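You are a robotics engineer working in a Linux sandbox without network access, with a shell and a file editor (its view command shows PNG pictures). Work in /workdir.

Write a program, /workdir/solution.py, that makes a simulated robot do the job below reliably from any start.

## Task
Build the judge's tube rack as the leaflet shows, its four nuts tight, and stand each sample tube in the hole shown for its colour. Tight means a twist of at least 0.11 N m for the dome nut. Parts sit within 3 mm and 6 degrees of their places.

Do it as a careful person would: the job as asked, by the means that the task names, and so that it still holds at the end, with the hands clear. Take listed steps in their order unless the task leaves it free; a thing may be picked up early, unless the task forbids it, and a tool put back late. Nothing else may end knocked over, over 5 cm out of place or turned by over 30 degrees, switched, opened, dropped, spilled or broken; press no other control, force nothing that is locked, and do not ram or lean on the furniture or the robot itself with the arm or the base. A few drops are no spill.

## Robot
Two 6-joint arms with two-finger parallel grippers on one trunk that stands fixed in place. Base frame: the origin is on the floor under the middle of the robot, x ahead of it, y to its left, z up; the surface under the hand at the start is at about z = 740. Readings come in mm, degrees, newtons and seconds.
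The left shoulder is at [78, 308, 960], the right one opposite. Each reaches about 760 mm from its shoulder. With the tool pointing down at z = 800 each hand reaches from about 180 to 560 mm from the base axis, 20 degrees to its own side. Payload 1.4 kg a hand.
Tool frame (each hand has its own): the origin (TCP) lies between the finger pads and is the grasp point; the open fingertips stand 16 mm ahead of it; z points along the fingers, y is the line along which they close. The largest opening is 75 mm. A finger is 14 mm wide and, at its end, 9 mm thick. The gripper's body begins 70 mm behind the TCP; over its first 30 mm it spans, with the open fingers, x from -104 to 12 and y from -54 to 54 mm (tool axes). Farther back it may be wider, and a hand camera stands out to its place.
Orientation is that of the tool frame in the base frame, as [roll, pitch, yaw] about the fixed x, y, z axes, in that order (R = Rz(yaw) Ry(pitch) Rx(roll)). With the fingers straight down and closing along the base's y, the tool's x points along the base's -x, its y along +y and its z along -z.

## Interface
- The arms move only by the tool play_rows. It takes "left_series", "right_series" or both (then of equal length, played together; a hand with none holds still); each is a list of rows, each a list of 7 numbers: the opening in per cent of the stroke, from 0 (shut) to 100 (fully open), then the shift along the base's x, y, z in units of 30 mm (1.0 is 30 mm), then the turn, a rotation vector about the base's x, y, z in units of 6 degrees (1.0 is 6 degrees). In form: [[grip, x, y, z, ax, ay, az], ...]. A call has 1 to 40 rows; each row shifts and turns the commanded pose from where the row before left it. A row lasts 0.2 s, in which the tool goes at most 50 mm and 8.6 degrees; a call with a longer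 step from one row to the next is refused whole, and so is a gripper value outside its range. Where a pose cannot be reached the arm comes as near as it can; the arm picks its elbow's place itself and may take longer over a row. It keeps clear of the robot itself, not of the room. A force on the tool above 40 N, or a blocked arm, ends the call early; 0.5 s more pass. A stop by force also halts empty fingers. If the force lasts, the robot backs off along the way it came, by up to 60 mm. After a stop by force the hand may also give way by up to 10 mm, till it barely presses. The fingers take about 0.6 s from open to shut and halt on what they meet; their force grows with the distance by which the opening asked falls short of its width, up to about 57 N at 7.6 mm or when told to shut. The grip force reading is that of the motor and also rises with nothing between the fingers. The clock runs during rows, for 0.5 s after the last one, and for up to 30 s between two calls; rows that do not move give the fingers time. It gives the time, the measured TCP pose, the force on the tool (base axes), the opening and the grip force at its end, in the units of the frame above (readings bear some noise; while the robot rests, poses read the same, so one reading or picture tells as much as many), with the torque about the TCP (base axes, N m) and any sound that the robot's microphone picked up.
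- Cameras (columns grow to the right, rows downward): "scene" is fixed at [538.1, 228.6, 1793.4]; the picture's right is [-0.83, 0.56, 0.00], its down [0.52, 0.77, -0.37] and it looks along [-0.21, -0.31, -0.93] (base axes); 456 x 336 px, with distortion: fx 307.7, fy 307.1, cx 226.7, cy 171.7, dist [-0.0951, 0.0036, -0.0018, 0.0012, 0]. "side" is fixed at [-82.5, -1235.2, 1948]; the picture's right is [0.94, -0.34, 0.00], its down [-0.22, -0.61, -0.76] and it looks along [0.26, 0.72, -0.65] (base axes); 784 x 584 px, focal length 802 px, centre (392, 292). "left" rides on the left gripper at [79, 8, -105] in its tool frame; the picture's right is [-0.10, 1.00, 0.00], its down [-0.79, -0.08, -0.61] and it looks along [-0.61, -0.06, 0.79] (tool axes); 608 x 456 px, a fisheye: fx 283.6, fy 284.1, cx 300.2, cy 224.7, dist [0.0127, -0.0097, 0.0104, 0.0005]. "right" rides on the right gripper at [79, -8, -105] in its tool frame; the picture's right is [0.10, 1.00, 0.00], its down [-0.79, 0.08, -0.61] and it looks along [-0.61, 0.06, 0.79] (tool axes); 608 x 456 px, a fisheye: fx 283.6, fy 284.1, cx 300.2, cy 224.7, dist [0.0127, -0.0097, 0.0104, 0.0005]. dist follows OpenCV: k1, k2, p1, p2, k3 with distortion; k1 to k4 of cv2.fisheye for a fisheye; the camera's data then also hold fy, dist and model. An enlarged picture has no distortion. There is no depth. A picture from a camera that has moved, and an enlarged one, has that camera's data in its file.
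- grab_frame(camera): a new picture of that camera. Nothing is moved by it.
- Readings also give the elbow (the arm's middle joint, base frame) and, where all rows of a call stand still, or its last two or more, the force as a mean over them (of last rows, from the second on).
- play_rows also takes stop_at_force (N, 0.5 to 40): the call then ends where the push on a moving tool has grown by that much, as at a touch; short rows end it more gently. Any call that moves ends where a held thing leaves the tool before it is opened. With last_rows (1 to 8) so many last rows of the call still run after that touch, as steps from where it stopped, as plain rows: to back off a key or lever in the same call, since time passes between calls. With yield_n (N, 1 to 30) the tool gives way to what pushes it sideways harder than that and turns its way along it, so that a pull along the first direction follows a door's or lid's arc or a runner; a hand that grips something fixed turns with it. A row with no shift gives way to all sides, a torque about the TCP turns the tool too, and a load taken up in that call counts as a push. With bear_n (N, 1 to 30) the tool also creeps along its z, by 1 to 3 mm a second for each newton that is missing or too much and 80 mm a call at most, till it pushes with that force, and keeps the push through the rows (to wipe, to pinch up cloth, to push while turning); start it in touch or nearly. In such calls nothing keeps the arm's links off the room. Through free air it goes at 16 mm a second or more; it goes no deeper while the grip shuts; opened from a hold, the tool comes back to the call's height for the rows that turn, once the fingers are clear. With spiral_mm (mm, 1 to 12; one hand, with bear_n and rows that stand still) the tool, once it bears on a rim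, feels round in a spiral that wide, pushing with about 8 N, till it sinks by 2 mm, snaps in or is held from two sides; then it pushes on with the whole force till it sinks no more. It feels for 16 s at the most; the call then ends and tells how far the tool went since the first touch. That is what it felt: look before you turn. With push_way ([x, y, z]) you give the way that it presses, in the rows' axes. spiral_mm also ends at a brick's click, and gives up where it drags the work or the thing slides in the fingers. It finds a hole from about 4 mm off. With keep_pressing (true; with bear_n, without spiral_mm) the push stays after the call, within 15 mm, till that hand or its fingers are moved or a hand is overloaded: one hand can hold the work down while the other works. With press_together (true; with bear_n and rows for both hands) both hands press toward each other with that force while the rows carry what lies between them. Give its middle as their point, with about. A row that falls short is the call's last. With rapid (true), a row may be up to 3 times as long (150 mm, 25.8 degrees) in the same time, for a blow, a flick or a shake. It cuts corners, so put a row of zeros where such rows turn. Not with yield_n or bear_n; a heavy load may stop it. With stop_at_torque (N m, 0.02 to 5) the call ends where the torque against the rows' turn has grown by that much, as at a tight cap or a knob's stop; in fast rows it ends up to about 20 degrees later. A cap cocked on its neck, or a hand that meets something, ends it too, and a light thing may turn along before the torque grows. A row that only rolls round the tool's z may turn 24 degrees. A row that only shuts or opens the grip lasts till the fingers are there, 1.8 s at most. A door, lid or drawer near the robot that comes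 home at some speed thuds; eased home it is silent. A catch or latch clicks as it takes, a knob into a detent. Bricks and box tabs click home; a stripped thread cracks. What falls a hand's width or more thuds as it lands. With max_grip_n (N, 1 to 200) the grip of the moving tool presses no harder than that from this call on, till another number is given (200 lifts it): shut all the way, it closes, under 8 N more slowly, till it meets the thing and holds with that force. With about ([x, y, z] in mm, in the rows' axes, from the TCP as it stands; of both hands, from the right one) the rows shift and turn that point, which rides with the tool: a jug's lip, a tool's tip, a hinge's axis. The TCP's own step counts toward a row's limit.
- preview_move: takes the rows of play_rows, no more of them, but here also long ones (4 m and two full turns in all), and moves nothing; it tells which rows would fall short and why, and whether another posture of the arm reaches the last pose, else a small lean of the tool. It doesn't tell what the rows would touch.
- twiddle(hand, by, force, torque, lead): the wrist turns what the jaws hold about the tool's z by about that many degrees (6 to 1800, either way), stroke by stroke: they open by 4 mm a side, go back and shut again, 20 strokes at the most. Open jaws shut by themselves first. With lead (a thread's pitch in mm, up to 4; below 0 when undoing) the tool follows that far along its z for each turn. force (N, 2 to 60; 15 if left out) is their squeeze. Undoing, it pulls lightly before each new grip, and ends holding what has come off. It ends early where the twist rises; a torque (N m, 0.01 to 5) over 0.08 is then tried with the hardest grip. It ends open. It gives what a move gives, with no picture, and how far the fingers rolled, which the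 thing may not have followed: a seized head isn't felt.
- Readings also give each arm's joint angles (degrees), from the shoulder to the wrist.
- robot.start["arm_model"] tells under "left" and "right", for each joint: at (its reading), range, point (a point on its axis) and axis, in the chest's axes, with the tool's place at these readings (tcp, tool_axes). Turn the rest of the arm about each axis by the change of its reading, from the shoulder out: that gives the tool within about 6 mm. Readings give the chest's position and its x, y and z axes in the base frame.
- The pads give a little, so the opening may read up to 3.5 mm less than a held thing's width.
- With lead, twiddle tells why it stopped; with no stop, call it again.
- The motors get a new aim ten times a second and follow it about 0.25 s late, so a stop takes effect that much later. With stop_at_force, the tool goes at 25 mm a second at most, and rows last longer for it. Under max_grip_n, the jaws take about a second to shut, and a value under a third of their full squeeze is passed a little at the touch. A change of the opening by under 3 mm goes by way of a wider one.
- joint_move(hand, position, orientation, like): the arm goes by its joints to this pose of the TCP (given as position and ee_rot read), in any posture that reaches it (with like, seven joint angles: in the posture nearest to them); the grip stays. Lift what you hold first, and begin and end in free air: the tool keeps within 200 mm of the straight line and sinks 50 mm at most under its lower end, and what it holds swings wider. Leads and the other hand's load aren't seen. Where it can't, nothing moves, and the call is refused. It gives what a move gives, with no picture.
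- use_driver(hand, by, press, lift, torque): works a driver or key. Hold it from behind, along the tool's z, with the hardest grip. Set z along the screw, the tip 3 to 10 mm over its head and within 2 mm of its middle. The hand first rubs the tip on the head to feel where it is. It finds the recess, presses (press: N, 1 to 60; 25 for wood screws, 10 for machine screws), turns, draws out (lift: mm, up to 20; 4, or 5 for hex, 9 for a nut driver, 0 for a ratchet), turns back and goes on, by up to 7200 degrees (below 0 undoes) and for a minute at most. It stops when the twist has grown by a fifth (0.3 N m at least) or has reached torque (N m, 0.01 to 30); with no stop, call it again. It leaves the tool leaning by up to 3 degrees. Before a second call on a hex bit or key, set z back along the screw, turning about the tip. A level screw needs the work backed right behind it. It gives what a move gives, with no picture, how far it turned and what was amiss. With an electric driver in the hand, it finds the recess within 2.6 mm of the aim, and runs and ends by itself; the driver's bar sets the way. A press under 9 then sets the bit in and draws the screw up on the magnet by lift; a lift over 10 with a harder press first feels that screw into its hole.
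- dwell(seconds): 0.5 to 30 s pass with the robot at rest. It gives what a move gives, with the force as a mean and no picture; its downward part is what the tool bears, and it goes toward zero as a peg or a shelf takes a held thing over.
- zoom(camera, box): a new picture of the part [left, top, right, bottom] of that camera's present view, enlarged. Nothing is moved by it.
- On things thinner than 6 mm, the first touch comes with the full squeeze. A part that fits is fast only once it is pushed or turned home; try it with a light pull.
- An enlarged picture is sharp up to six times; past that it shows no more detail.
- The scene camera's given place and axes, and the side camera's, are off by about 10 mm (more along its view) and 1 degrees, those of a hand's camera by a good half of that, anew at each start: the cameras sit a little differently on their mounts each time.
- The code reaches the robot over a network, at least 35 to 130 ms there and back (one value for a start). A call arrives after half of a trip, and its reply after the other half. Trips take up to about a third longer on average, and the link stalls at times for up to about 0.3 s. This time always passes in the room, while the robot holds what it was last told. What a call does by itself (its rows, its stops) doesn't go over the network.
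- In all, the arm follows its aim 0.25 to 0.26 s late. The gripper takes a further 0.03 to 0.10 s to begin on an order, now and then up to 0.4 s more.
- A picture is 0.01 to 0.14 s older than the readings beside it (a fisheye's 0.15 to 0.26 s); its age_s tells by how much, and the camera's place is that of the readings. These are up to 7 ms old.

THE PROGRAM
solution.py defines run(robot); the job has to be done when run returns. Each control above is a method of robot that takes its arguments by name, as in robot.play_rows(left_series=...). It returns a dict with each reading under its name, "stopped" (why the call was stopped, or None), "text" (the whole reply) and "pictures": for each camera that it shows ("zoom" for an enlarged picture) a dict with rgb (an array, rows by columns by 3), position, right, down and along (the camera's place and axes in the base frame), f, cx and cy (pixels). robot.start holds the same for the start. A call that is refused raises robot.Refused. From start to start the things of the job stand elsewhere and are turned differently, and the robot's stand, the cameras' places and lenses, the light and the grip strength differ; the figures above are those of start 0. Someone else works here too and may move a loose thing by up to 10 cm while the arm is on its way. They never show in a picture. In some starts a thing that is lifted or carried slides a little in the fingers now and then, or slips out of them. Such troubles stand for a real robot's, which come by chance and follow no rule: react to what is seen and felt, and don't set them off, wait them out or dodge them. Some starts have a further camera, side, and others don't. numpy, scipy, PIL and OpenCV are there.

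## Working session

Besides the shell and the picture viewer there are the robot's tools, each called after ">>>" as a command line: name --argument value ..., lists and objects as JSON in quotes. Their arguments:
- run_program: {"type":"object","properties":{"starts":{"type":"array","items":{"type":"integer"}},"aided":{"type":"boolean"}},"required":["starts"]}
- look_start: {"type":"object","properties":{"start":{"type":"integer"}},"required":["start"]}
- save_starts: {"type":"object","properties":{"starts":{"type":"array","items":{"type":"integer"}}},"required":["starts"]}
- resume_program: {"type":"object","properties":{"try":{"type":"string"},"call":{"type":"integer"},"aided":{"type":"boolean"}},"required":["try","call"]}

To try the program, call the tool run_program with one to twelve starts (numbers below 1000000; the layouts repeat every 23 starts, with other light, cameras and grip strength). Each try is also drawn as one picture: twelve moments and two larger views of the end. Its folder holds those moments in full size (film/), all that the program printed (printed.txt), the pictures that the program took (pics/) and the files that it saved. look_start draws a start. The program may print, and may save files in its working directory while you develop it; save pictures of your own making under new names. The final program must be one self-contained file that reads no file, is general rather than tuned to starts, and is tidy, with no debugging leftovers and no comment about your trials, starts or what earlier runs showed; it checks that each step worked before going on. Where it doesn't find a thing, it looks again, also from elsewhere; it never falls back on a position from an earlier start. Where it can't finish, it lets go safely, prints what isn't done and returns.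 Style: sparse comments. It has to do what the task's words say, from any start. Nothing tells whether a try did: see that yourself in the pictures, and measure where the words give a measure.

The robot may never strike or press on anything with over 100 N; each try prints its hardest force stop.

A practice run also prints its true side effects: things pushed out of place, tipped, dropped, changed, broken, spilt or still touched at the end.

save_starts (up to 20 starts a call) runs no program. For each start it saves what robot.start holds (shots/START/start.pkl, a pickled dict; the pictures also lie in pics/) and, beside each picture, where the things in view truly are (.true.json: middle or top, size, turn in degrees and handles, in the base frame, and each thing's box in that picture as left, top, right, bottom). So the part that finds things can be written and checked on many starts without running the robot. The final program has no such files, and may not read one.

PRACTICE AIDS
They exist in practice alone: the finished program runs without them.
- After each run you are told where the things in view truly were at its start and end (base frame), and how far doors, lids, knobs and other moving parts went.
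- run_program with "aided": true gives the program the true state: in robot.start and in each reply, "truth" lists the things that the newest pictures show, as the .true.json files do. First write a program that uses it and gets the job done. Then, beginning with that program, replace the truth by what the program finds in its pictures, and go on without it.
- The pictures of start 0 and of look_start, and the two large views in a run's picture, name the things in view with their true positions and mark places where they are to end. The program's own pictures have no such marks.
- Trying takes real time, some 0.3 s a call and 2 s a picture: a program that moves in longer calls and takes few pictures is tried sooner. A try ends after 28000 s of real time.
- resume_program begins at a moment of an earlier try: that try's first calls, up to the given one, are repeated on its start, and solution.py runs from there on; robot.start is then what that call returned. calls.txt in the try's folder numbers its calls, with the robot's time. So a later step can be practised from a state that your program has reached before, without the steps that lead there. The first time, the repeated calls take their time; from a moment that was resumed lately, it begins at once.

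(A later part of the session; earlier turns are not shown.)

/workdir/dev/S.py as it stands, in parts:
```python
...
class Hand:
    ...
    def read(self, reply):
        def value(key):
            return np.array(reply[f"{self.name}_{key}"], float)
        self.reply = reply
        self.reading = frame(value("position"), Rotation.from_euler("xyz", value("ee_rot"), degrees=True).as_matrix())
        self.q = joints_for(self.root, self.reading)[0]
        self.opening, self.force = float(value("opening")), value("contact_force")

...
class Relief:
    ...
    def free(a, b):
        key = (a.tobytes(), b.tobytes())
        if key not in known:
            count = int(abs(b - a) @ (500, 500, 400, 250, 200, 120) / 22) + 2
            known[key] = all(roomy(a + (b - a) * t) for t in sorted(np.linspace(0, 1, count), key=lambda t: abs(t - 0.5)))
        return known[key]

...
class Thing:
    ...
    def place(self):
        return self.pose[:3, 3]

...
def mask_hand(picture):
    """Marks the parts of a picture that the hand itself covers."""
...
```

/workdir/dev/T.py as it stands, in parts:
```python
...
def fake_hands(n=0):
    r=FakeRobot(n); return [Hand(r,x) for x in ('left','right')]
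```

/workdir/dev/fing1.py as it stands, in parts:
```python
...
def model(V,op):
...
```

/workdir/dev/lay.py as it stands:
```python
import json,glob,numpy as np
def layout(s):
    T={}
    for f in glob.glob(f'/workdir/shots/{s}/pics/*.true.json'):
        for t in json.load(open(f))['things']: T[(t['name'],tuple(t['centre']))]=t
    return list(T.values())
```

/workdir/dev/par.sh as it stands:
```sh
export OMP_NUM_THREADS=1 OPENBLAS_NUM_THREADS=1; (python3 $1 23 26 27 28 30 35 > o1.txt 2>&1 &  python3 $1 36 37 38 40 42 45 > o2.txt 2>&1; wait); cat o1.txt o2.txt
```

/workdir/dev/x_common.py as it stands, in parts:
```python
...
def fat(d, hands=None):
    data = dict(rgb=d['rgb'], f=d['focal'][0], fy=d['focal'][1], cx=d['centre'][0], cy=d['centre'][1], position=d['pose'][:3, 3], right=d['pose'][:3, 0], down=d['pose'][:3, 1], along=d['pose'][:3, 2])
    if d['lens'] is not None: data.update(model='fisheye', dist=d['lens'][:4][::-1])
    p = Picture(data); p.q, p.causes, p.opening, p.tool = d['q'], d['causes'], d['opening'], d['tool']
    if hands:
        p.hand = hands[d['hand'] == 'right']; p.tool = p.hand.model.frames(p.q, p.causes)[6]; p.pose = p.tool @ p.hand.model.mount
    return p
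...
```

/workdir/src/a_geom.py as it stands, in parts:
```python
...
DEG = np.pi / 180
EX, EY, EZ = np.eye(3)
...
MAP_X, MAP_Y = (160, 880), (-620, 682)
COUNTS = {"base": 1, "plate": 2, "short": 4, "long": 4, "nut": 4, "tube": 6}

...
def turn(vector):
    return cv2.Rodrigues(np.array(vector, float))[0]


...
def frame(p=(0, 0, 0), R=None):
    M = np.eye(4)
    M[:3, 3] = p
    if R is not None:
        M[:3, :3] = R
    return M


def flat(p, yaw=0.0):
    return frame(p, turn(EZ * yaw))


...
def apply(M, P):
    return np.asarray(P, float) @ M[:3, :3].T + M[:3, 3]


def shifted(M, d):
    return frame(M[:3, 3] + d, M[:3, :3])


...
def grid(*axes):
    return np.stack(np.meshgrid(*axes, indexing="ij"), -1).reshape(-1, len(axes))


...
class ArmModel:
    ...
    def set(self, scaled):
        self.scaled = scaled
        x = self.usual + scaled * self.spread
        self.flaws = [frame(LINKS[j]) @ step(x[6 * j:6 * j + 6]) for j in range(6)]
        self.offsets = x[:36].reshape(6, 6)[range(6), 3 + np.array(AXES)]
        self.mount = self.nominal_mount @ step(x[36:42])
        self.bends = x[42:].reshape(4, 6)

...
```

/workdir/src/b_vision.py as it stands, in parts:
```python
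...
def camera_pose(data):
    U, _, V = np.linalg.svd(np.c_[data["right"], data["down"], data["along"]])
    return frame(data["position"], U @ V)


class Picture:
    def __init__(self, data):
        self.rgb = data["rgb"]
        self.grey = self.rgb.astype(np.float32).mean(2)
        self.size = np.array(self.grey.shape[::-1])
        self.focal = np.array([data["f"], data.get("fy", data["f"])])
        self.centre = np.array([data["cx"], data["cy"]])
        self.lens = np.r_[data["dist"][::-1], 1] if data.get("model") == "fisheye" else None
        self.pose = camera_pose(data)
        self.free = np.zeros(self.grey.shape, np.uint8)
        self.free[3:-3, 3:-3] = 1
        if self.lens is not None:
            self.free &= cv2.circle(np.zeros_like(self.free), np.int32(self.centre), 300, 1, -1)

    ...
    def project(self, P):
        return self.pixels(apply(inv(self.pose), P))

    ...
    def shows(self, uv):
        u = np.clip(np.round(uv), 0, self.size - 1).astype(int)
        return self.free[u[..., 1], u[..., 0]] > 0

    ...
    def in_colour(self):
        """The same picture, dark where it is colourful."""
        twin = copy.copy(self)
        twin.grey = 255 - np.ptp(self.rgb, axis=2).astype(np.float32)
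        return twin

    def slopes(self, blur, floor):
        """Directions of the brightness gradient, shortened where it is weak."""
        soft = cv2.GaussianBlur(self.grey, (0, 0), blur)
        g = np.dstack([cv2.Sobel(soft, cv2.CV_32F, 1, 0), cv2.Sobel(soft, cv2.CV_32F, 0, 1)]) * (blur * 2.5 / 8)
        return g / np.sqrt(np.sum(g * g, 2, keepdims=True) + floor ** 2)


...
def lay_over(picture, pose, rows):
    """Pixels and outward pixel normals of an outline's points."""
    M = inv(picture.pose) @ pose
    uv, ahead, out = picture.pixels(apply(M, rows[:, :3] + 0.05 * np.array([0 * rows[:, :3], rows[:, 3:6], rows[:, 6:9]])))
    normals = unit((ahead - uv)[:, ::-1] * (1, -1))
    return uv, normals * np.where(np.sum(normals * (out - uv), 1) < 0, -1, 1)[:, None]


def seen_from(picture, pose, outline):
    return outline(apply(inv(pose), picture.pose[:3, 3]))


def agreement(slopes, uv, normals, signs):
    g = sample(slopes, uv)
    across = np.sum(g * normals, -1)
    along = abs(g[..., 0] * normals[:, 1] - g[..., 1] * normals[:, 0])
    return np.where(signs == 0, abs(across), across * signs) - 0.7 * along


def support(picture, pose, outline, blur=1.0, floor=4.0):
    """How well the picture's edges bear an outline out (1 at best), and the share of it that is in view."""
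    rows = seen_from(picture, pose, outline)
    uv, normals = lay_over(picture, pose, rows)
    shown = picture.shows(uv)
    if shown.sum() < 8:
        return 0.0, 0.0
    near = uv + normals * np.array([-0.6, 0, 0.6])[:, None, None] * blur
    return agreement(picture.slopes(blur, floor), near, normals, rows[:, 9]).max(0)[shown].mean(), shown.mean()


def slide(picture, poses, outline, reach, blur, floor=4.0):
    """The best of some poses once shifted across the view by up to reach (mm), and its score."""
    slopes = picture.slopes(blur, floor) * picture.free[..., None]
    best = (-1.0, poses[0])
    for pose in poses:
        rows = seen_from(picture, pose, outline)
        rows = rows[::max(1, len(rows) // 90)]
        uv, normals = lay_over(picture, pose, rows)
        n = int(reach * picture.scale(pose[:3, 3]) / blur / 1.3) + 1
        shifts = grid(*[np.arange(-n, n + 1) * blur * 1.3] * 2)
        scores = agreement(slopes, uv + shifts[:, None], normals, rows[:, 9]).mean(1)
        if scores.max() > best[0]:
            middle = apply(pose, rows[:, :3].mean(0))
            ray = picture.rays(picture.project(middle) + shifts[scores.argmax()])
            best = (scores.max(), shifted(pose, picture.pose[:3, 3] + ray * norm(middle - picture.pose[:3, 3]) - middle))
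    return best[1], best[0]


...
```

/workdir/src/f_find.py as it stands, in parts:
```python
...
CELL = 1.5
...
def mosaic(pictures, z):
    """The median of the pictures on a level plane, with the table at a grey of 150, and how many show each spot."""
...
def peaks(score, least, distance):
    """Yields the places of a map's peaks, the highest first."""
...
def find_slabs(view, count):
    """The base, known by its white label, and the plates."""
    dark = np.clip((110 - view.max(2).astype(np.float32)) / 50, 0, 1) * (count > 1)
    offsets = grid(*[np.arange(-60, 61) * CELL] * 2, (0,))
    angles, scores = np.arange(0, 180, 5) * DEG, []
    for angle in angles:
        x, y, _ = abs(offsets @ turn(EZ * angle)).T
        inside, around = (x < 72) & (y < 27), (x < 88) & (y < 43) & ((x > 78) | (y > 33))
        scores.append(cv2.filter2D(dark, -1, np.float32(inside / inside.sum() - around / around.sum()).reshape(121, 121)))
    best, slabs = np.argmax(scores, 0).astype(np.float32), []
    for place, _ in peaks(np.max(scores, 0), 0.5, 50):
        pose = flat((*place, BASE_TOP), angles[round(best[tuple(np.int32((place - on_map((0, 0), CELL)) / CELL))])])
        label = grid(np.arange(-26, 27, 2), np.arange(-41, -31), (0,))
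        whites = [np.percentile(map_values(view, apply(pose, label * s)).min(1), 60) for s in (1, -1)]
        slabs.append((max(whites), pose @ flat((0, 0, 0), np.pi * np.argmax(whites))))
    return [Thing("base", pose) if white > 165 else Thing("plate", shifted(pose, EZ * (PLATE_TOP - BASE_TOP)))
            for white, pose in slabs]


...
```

View /workdir/dev/m.png

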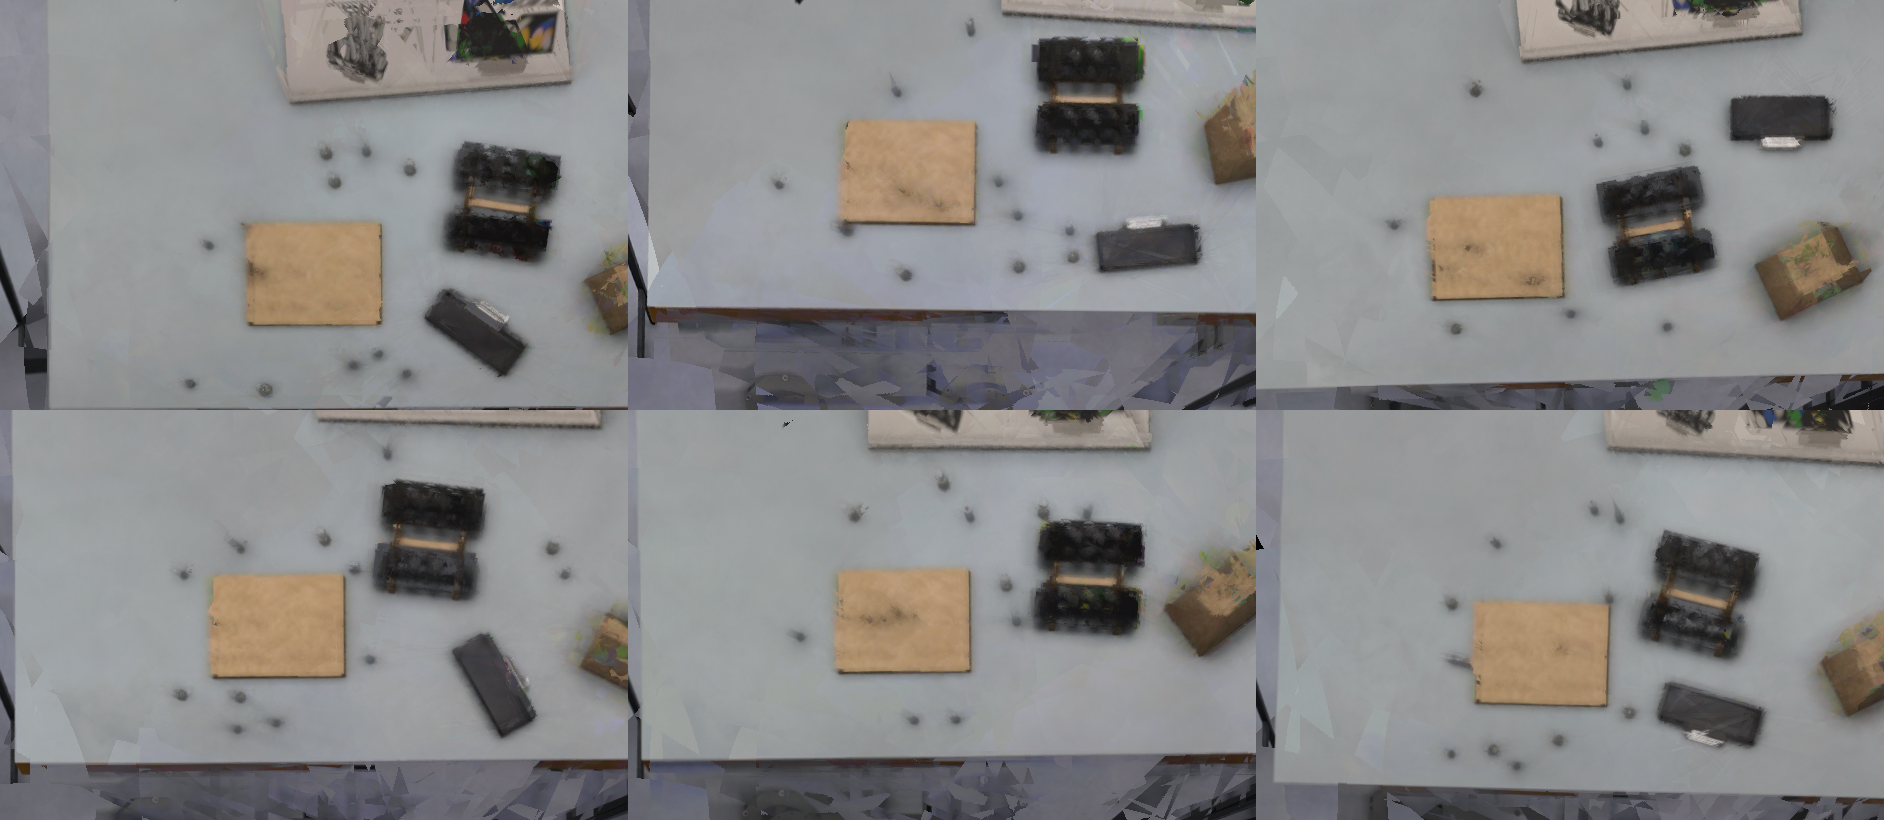

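```bash
cd /workdir && python3 - <<'EOF'
s=open('src/b_vision.py').read()
s=s.replace('''        soft = cv2.GaussianBlur(self.grey, (0, 0), blur)
        g = np.dstack([cv2.Sobel(soft, cv2.CV_32F, 1, 0), cv2.Sobel(soft, cv2.CV_32F, 0, 1)]) * (blur * 2.5 / 8)
        return g / np.sqrt(np.sum(g * g, 2, keepdims=True) + floor ** 2)
''','''        if self.last_slopes[0] != (id(self.grey), blur):
            soft = cv2.GaussianBlur(self.grey, (0, 0), blur)
            across, down = [cv2.Sobel(soft, cv2.CV_32F, i, 1 - i, scale=blur * 2.5 / 8) for i in (1, 0)]
            length = np.sqrt(across ** 2 + down ** 2 + 16)
            self.last_slopes = (id(self.grey), blur), cv2.merge([across / length, down / length])
        return self.last_slopes[1]
''').replace('def slopes(self, blur, floor):','def slopes(self, blur):')
s=s.replace('''        self.pose = camera_pose(data)
''','''        self.pose = camera_pose(data)
        self.last_slopes = (None, None)
''')
s=s.replace('blur=1.0, floor=4.0','blur=1.0').replace('picture.slopes(blur, floor), near','picture.slopes(blur), near').replace('reach, blur, floor=4.0','reach, blur')
s=s.replace('    slopes = picture.slopes(blur, floor) * picture.free[..., None]\n','')
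s=s.replace('scores = agreement(slopes, uv + shifts[:, None], normals, rows[:, 9]).mean(1)','''moved = uv + shifts[:, None]
        scores = np.mean(agreement(picture.slopes(blur), moved, normals, rows[:, 9]) * picture.shows(moved), 1)''')
s=s.replace('twin.grey = 255 - np.ptp(self.rgb, axis=2).astype(np.float32)','''red, green, blue = cv2.split(self.rgb)
        twin.grey = 255 - np.float32(cv2.max(cv2.max(red, green), blue) - cv2.min(cv2.min(red, green), blue))
        twin.last_slopes = (None, None)''').replace('(id(self.grey), blur)','blur')
open('src/b_vision.py','w').write(s)
s=open('src/f_find.py').read()
s=s.replace('for place, _ in peaks(np.max(scores, 0), 0.5, 50):','for place, strength in itertools.islice(peaks(np.max(scores, 0), 0.6, 62), 3):\n        print(round(strength,2),end=" ")')
s+='''

def resting_poses(kind, lying):
    """The ways in which a small part can rest on the ground at the origin."""
    if not lying:
        return [flat((0, 0, 0), a * DEG) for a in (range(0, 60, 15) if kind == "nut" else (0,))]
    length, radius = SIZES[kind]
    side = frame((-length / 2, 0, radius), turn(EY * 90 * DEG) @ turn(EZ * 30 * DEG))
    return [flat((0, 0, 0), a * DEG) @ side for a in range(0, 180 if kind in ("short", "long") else 360, 12)]


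def vote(pictures, thing, reach):
    """Shifts a thing over the ground to where the pictures together bear it out best. Returns how well they do."""
    shifts, total = grid(*[np.arange(-reach, reach + 0.1, 1.25)] * 2, (0,)), []
    for picture in pictures:
        rows = seen_from(picture, thing.pose, thing.outline)
        uv, normals = lay_over(picture, thing.pose, rows)
        middle = apply(thing.pose, rows[:, :3].mean(0))
        moved = uv + (picture.project(middle + shifts) - picture.project(middle))[:, None]
        scores = agreement(picture.slopes(0.8), moved, normals, rows[:, 9]).mean(1)
        total.append((scores + cv2.dilate(scores.reshape(round(len(shifts) ** 0.5), -1), np.ones((3, 3))).ravel()) / 2)
    total = np.sort(total, 0)[len(total) // 4:].mean(0)
    thing.pose = shifted(thing.pose, shifts[total.argmax()])
    return total.max()


def best_views(pictures, point, count):
    around = point + grid((-14, 14), (-14, 14), (0, 30))
    showing = [p for p in pictures if p.shows(p.project(around)).all()]
    return sorted(showing, key=lambda p: norm(p.pose[:3, 3] - point))[:count]


def dark_spots(view, allowed):
    grey = cv2.GaussianBlur(view.mean(2, dtype=np.float32), (0, 0), 1.0)
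    around = cv2.morphologyEx(grey, cv2.MORPH_CLOSE, cv2.getStructuringElement(cv2.MORPH_ELLIPSE, (17, 17)))
    return peaks(cv2.GaussianBlur((around - grey) * allowed, (0, 0), 2.2), 4, 13)
'''
open('src/f_find.py','w').write(s)
s=open('src/a_geom.py').read()
s=s.replace('COUNTS =','SIZES = {"short": (14, 6), "long": (38, 6), "nut": (19, 7.7), "tube": (112, 8.3)}\nCOUNTS =')
open('src/a_geom.py','w').write(s)
EOF
python3 dev/build.py; cd dev; bash par.sh t_boot.py | cut -c1-200 | grep -v "^    \[" | sed 's/\[(.*)\]//' ; cat > t_small.py <<'EOF'
from T import *
from lay import layout
import sys
def loaded(n):
    hands=fake_hands(); c=pickle.load(open(f'cal{n}.pkl','rb'))
    for h,s in zip(hands,c['scaled']): h.model.set(s)
    pics=[mask_hand(fat(d,hands)) for d in pickle.load(open(f'../runs/019_start{n}/log.pkl','rb'))]
    marks=[Thing(k,M) for k,M in c['marks']]
    T=layout(n%23); A=[];B=[]
    for m in marks:
        if m.kind=='board': continue
        t=min([t for t in T if m.kind in t['name']],key=lambda t:norm(m.place[:2]-t['centre'][:2])); A.append(np.array(t['centre'][:2])+(7*turn(EZ*t['yaw']*DEG)[:2,1] if 'base' in t['name'] else 0)); B.append(m.place[:2])
    A,B=np.array(A),np.array(B); a,b=A-A.mean(0),B-B.mean(0); ang=np.arctan2(np.sum(a[:,0]*b[:,1]-a[:,1]*b[:,0]),np.sum(a*b))
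    G=flat((*B.mean(0),0),ang)@flat((*-A.mean(0),0))
    return hands,pics,marks,[(t['name'],apply(G,t['centre'])) for t in T]
def region(pose,x,y):
    m=np.zeros((480,868),np.uint8); c=(apply(pose,grid((-x,x),(-y,y),(0,)))[:,:2]-(MAP_X[0],MAP_Y[0]))/CELL-.5
    return cv2.fillConvexPoly(m,cv2.convexHull(np.int32(np.round(c[:,::-1]))),1)>0
if __name__=='__main__':
  for n in map(int,sys.argv[1:]):
    hands,pics,marks,T=loaded(n); t0=time.time()
    board=[m for m in marks if m.kind=='board'][0]
    low,count=mosaic(pics,741); high,_=mosaic(pics,749)
    allowed=(count>2)&(cv2.dilate(np.uint8(abs(low.astype(int)-150).max(2)<12),np.ones((21,21)))>0)&~region(board.pose,76,101)
    for m in marks:
        if m.kind!='board': allowed&=~region(m.pose,76,31)
    cands=[(np.r_[p,740],s) for p,s in dark_spots(low,allowed)]+[(np.r_[p,748],s) for p,s in dark_spots(high,region(board.pose,73,98))]
    rows=[]
    for p,s in cands:
        views=best_views(pics,p,7)
        if len(views)<2: continue
        sc={}
        for kind in ('short','long','nut'):
            ts=[Thing(kind,frame(p)@M) for M in resting_poses(kind,False)]; v=[vote(views,t,5) for t in ts]; sc[kind]=max(v)
        t=min([t for t in T if 'spacer' in t[0]],key=lambda t:norm(t[1][:2]-p[:2])); d=norm(t[1][:2]-p[:2])
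        rows.append((max(sc.values()),'%s%s(%.0f|%s)'%(t[0][0].upper() if d<11 else '',max(sc,key=sc.get)[0],s,' '.join('%.0f'%(100*v) for v in sc.values())),d<11))
    rows.sort(reverse=True); print(n,len(cands),'t%.0f'%(time.time()-t0),' '.join(r[1] for i,r in enumerate(rows) if i<14 or r[2]))
EOF
bash par.sh t_small.py
```

```text
23  [1.4 3.6 7. ]
0.98 0.83 0.8    t [2.8 2.2 0.9] ['board', 'b/b 9,-2,0.5', 'p/l 11,-2,0.5', 'p/l 12,-1,0.6'] [24, 19] [2.  3.9 8.9] [5.6, 4.7]
26  [1.3 1.9 2.5]
0.97 0.83 0.78    t [3.  2.3 1.1] ['board', 'b/b 13,11,1.6', 'p/l 10,16,2.1', 'p/l 12,19,2.1'] [24, 31] [2.1 3.4 6. ] [5.5, 5.3]
27  [1.3 3.8 5.9]
0.85 0.83 0.76    t [2.7 2.1 1. ] ['board', 'p/l 5,-7,-0.2', 'b/b 3,-5,-0.8', 'p/l 6,-8,-0.2'] [22, 23] [2.1 3.8 6.3] [4.1, 5.4]
28  [ 1.1  1.6 11.3]
0.9 0.77 0.72    t [3.5 4.1 1.5] ['board', 'b/b -8,-2,0.0', 'p/l -7,-1,0.0', 'p/l -6,-1,0.2'] [19, 21] [1.6 3.7 7.8] [5.1, 5.1]
30  [1.3 2.2 5.2]
0.97 0.86 0.84    t [5.5 4.  1.3] ['board', 'b/b 7,14,1.0', 'p/l 2,10,1.7', 'p/l 2,12,1.7'] [21, 20] [1.6 2.5 4.8] [5.2, 5.0]
35  [1.1 2.2 6.8]
0.78 0.75 0.68    t [2.7 2.3 1. ] ['board', 'b/b 16,4,0.1', 'p/l 19,5,1.3', 'p/l 21,6,1.3'] [20, 21] [2.2 3.5 4.2] [4.9, 4.6]
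36  [1.2 2.  5.5]
0.91 0.85 0.81    t [3.3 2.4 1. ] ['board', 'b/b -4,1,0.3', 'p/l -4,4,0.6', 'p/l -4,4,0.8'] [20, 18] [2.  3.7 7.2] [4.3, 4.7]
37  [1.2 2.6 3.4]
0.86 0.86 0.8    t [2.3 2.3 0.9] ['board', 'p/l 4,8,1.4', 'p/l 3,7,1.4', 'b/b 7,8,0.4'] [18, 19] [2.3 3.5 7.7] [6.2, 5.0]
38  [1.4 1.9 2.4]
0.86 0.84 0.78    t [2.8 2.2 1. ] ['board', 'p/l 4,6,0.5', 'b/b 6,6,0.8', 'p/l 5,7,0.5'] [20, 18] [2.2 3.7 4.2] [5.7, 4.1]
40  [1.2 1.9 2. ]
0.89 0.82 0.79    t [3.5 3.1 1.5] ['board', 'b/b -5,-6,-1.1', 'p/l -2,-10,-1.3', 'p/l -3,-12,-1.3'] [22, 21] [2.3 3.7 4.8] [5.3, 6.1]
42  [1.4 2.9 4.1]
0.98 0.82 0.77    t [5.6 4.  1.7] ['board', 'b/b 3,-4,-1.5', 'p/l 7,-7,-1.3', 'p/l 10,-9,-1.2'] [23, 22] [2.5 3.9 7. ] [5.2, 4.9]
45  [1.1 3.3 6.2]
0.94 0.91 0.82    t [3.5 2.3 1. ] ['board', 'b/b -8,5,0.2', 'p/l -8,5,0.4', 'p/l -9,6,0.6'] [21, 18] [2.2 3.4 4.4] [5.6, 5.9]
23 438 t47 Ll(44|55 66 47) Ll(37|49 63 48) Ll(22|48 63 46) Ss(40|60 31 47) Ll(41|48 59 44) Ss(44|58 29 50) Ss(27|58 24 40) n(52|52 23 57) Ss(45|55 26 49) s(48|53 28 51) s(47|51 24 51) n(26|44 20 50) n(21|38 27 50) s(9|44 25 31) Sn(18|39 24 41)
26 387 t44 Ss(45|75 32 56) Ss(41|73 28 57) Ll(27|48 72 41) Ss(43|71 30 54) Ll(39|52 70 47) Ll(41|50 69 45) Ss(44|68 25 53) n(45|52 25 61) n(43|54 25 61) n(49|47 24 59) Ll(39|56 58 47) n(47|47 21 58) n(5|28 26 41) Ls(4|40 32 38)
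27 371 t49 Ll(40|55 72 46) Ll(40|58 67 48) Ll(41|58 65 48) Ll(36|53 65 43) Ss(47|63 28 52) n(47|52 22 59) Ss(41|58 42 47) Ss(47|58 27 46) n(52|51 23 57) Ss(42|56 29 43) n(45|50 33 56) n(36|42 30 49) s(8|42 36 33) s(8|42 28 29)
28 366 t50 Ll(41|56 72 46) Ll(40|58 66 48) Ll(42|53 63 44) Ss(43|62 27 43) Ss(46|60 27 50) Ls(43|59 56 48) n(52|52 29 58) Ss(44|57 26 46) n(50|50 23 57) n(49|50 20 57) Ss(46|56 25 46) s(54|48 28 46) s(10|47 32 33) s(7|42 26 40)
30 384 t46 Ll(43|54 67 47) Ll(42|54 67 44) Ll(44|55 62 46) Ss(44|61 25 46) Ss(44|60 39 42) Ss(47|59 25 46) Ls(39|57 51 50) n(45|52 27 56) n(49|50 20 54) Ss(45|53 32 41) n(51|49 25 51) n(45|49 28 50) n(38|39 21 40) n(28|38 19 39)
35 348 t35 Ll(34|56 69 50) Ll(39|54 66 48) Ll(38|56 61 48) Ss(43|59 25 49) Ll(23|42 58 36) n(47|48 25 54) Ss(41|54 25 41) Ss(40|52 25 44) Ss(42|51 33 39) n(50|47 20 49) s(43|49 23 49) s(48|49 26 48) n(29|36 28 44) Ln(13|41 42 43)
36 361 t37 Ll(40|51 67 45) Ll(40|52 65 47) Ll(41|54 65 47) Ss(43|63 26 50) Ss(44|62 29 47) n(44|52 24 57) Ss(44|57 25 47) n(49|52 28 55) n(47|51 20 55) Ls(43|55 47 48) s(49|53 20 51) s(15|43 38 40) s(12|41 34 39) Ss(44|41 22 40) Ls(4|36 34 35)
37 343 t41 Ll(37|51 64 45) Ll(41|55 63 47) Ll(39|58 60 48) n(41|52 22 57) Ss(42|56 27 44) Ss(42|54 30 44) n(50|43 24 52) Ls(36|51 50 49) s(39|50 32 47) n(51|48 30 50) n(46|48 22 49) Ss(39|49 34 44) Ss(41|48 24 46) n(5|46 39 47)
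38 376 t47 Ll(41|52 70 45) Ll(35|51 67 45) Ll(36|54 67 43) Ll(39|53 65 46) Ss(43|62 29 49) Ss(46|59 31 49) Ss(34|56 22 44) n(42|52 26 56) Ss(42|56 27 49) n(53|50 20 52) s(53|52 35 50) n(47|45 22 49) n(4|35 18 40) n(5|35 32 38) Sn(9|29 20 33) Ss(4|18 13 16)
40 326 t44 Ll(39|50 66 43) Ll(33|52 63 48) Ll(43|58 61 50) Ss(41|59 27 52) n(39|51 27 56) n(46|53 26 56) n(36|50 26 53) n(41|50 27 52) Ss(43|51 27 44) Ss(45|48 31 46) Ss(41|47 24 40) s(32|46 19 44) s(21|45 19 44) n(5|39 34 42) Ln(41|26 28 28) Ss(7|24 20 21)
42 342 t45 Ll(38|57 75 48) Ll(41|52 67 51) Ll(37|55 65 49) Ll(38|56 64 48) Ss(42|63 28 54) Ss(41|60 27 48) Ss(39|60 26 53) Ss(40|59 25 49) n(50|52 24 54) n(49|48 26 54) n(51|52 26 54) n(44|51 21 52) n(20|38 19 43) s(23|40 28 31) Ls(10|26 20 23)
45 385 t41 Ll(42|52 70 47) Ll(39|53 67 48) Ll(41|52 67 49) Ll(40|54 62 47) Ss(45|61 30 46) n(48|51 31 56) n(50|52 28 56) Ss(38|56 27 41) Ss(44|54 26 43) n(51|51 23 53) Ss(44|52 37 41) n(45|44 21 52) s(25|43 22 42) n(11|39 31 42)
```

```bash
cd /workdir && ls -la src dev && wc -l src/*.py
```

```text
dev:
total 172100
drwxr-xr-x 2 agent agent     4096 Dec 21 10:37 .
drwxr-xr-x 8 agent agent     4096 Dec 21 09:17 ..
-rw-r--r-- 1 agent agent    48513 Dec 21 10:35 S.py
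-rw-r--r-- 1 agent agent      301 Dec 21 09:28 T.py
-rw-r--r-- 1 agent agent      216 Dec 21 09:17 build.py
-rw-r--r-- 1 agent agent 33076117 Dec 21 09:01 cal0.pkl
-rw-r--r-- 1 agent agent     1151 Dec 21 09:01 cal0.py
-rw-r--r-- 1 agent agent 36383848 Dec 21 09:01 cal1.pkl
-rw-r--r-- 1 agent agent     2883 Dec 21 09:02 cal1.py
-rw-r--r-- 1 agent agent     1942 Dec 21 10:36 cal23.pkl
-rw-r--r-- 1 agent agent     1942 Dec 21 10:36 cal26.pkl
-rw-r--r-- 1 agent agent     1942 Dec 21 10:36 cal27.pkl
-rw-r--r-- 1 agent agent     1942 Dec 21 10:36 cal28.pkl
-rw-r--r-- 1 agent agent     1942 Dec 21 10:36 cal30.pkl
-rw-r--r-- 1 agent agent     1942 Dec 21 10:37 cal35.pkl
-rw-r--r-- 1 agent agent     1942 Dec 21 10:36 cal36.pkl
-rw-r--r-- 1 agent agent     1942 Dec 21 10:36 cal37.pkl
-rw-r--r-- 1 agent agent     1942 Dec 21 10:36 cal38.pkl
-rw-r--r-- 1 agent agent     1942 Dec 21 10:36 cal40.pkl
-rw-r--r-- 1 agent agent     1942 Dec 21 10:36 cal42.pkl
-rw-r--r-- 1 agent agent     1942 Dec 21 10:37 cal45.pkl
-rw-r--r-- 1 agent agent 32993888 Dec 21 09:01 cal7.pkl
-rw-r--r-- 1 agent agent 48332830 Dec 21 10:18 cands.pkl
-rw-r--r-- 1 agent agent      910 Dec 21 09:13 fing0.py
-rw-r--r-- 1 agent agent     3760 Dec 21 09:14 fing1.py
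-rw-r--r-- 1 agent agent     1547 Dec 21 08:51 geo0.py
-rw-r--r-- 1 agent agent      548 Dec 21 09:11 geo1.py
-rw-r--r-- 1 agent agent     1132 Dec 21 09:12 geo2.py
-rw-r--r-- 1 agent agent      291 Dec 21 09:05 hand0.py
-rw-r--r-- 1 agent agent      874 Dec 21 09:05 hand1.py
-rw-r--r-- 1 agent agent     1272 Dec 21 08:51 kin0.py
-rw-r--r-- 1 agent agent      228 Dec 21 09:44 lay.py
-rw-r--r-- 1 agent agent     3507 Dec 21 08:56 lib0.py
-rw-r--r-- 1 agent agent  1661543 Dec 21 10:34 m.png
-rw-r--r-- 1 agent agent  3695533 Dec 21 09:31 m1.png
-rw-r--r-- 1 agent agent  3854090 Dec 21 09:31 m13.png
-rw-r--r-- 1 agent agent  3797910 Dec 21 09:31 m15.png
-rw-r--r-- 1 agent agent  3749318 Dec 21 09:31 m2.png
-rw-r--r-- 1 agent agent  1263378 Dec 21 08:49 m3.png
-rw-r--r-- 1 agent agent  3723579 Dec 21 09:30 m9.png
-rw-r--r-- 1 agent agent      675 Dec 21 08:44 mont.py
-rw-r--r-- 1 agent agent   286329 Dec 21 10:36 mos23.png
-rw-r--r-- 1 agent agent   272817 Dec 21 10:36 mos26.png
-rw-r--r-- 1 agent agent   282140 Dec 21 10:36 mos27.png
-rw-r--r-- 1 agent agent   283818 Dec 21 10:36 mos28.png
-rw-r--r-- 1 agent agent   277051 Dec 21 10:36 mos30.png
-rw-r--r-- 1 agent agent   271654 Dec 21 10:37 mos35.png
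-rw-r--r-- 1 agent agent   270153 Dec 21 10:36 mos36.png
-rw-r--r-- 1 agent agent   263355 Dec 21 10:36 mos37.png
-rw-r--r-- 1 agent agent   267837 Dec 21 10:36 mos38.png
-rw-r--r-- 1 agent agent   265378 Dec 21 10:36 mos40.png
-rw-r--r-- 1 agent agent   274368 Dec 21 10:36 mos42.png
-rw-r--r-- 1 agent agent   272349 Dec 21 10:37 mos45.png
-rw-r--r-- 1 agent agent     1386 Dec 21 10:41 o1.txt
-rw-r--r-- 1 agent agent     1461 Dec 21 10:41 o2.txt
-rw-r--r-- 1 agent agent      165 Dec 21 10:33 par.sh
-rw-r--r-- 1 agent agent     1244 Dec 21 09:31 scaled1.pkl
-rw-r--r-- 1 agent agent     1244 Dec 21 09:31 scaled13.pkl
-rw-r--r-- 1 agent agent     1244 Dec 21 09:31 scaled15.pkl
-rw-r--r-- 1 agent agent     1244 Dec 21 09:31 scaled2.pkl
-rw-r--r-- 1 agent agent     1244 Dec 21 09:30 scaled9.pkl
-rw-r--r-- 1 agent agent    14204 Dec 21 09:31 state1.pkl
-rw-r--r-- 1 agent agent    14333 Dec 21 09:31 state13.pkl
-rw-r--r-- 1 agent agent    14195 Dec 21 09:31 state15.pkl
-rw-r--r-- 1 agent agent    14188 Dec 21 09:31 state2.pkl
-rw-r--r-- 1 agent agent     1212 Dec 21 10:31 t_board.py
-rw-r--r-- 1 agent agent     1624 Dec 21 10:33 t_boot.py
-rw-r--r-- 1 agent agent     2790 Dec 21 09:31 t_cal.py
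-rw-r--r-- 1 agent agent      243 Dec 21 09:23 t_geo.py
-rw-r--r-- 1 agent agent     1511 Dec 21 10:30 t_mos.py
-rw-r--r-- 1 agent agent     2974 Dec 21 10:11 t_parts.py
-rw-r--r-- 1 agent agent     2354 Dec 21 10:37 t_small.py
-rw-r--r-- 1 agent agent     1767 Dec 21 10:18 t_views.py
-rw-r--r-- 1 agent agent     2937 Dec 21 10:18 t_views2.py
-rw-r--r-- 1 agent agent      662 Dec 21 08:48 tab.py
-rw-r--r-- 1 agent agent     4433 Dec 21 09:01 vis0.py
-rw-r--r-- 1 agent agent     2604 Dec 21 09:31 x_a.py
-rw-r--r-- 1 agent agent     1416 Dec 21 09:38 x_b.py
-rw-r--r-- 1 agent agent     3186 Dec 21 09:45 x_c.py
-rw-r--r-- 1 agent agent     2958 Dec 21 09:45 x_common.py
-rw-r--r-- 1 agent agent      983 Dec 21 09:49 x_d.py
-rw-r--r-- 1 agent agent     1294 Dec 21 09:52 x_e.py
-rw-r--r-- 1 agent agent     1617 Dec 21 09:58 x_f.py
-rw-r--r-- 1 agent agent     2357 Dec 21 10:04 x_g.py
-rw-r--r-- 1 agent agent     2671 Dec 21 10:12 x_h.py
-rw-r--r-- 1 agent agent     1520 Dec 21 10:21 x_i.py
-rw-r--r-- 1 agent agent     1483 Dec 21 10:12 x_parts.py
-rw-r--r-- 1 agent agent     2871 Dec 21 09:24 x_survey.py

src:
total 68
drwxr-xr-x 2 agent agent  4096 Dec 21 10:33 .
drwxr-xr-x 8 agent agent  4096 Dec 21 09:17 ..
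-rw-r--r-- 1 agent agent  7203 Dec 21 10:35 a_geom.py
-rw-r--r-- 1 agent agent 14258 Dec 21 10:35 b_vision.py
-rw-r--r-- 1 agent agent  6375 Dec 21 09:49 c_hand.py
-rw-r--r-- 1 agent agent  5735 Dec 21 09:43 d_room.py
-rw-r--r-- 1 agent agent  9435 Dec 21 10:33 e_calib.py
-rw-r--r-- 1 agent agent  5507 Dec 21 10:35 f_find.py
  204 src/a_geom.py
  317 src/b_vision.py
  148 src/c_hand.py
  132 src/d_room.py
  189 src/e_calib.py
  114 src/f_find.py
 1104 total
```

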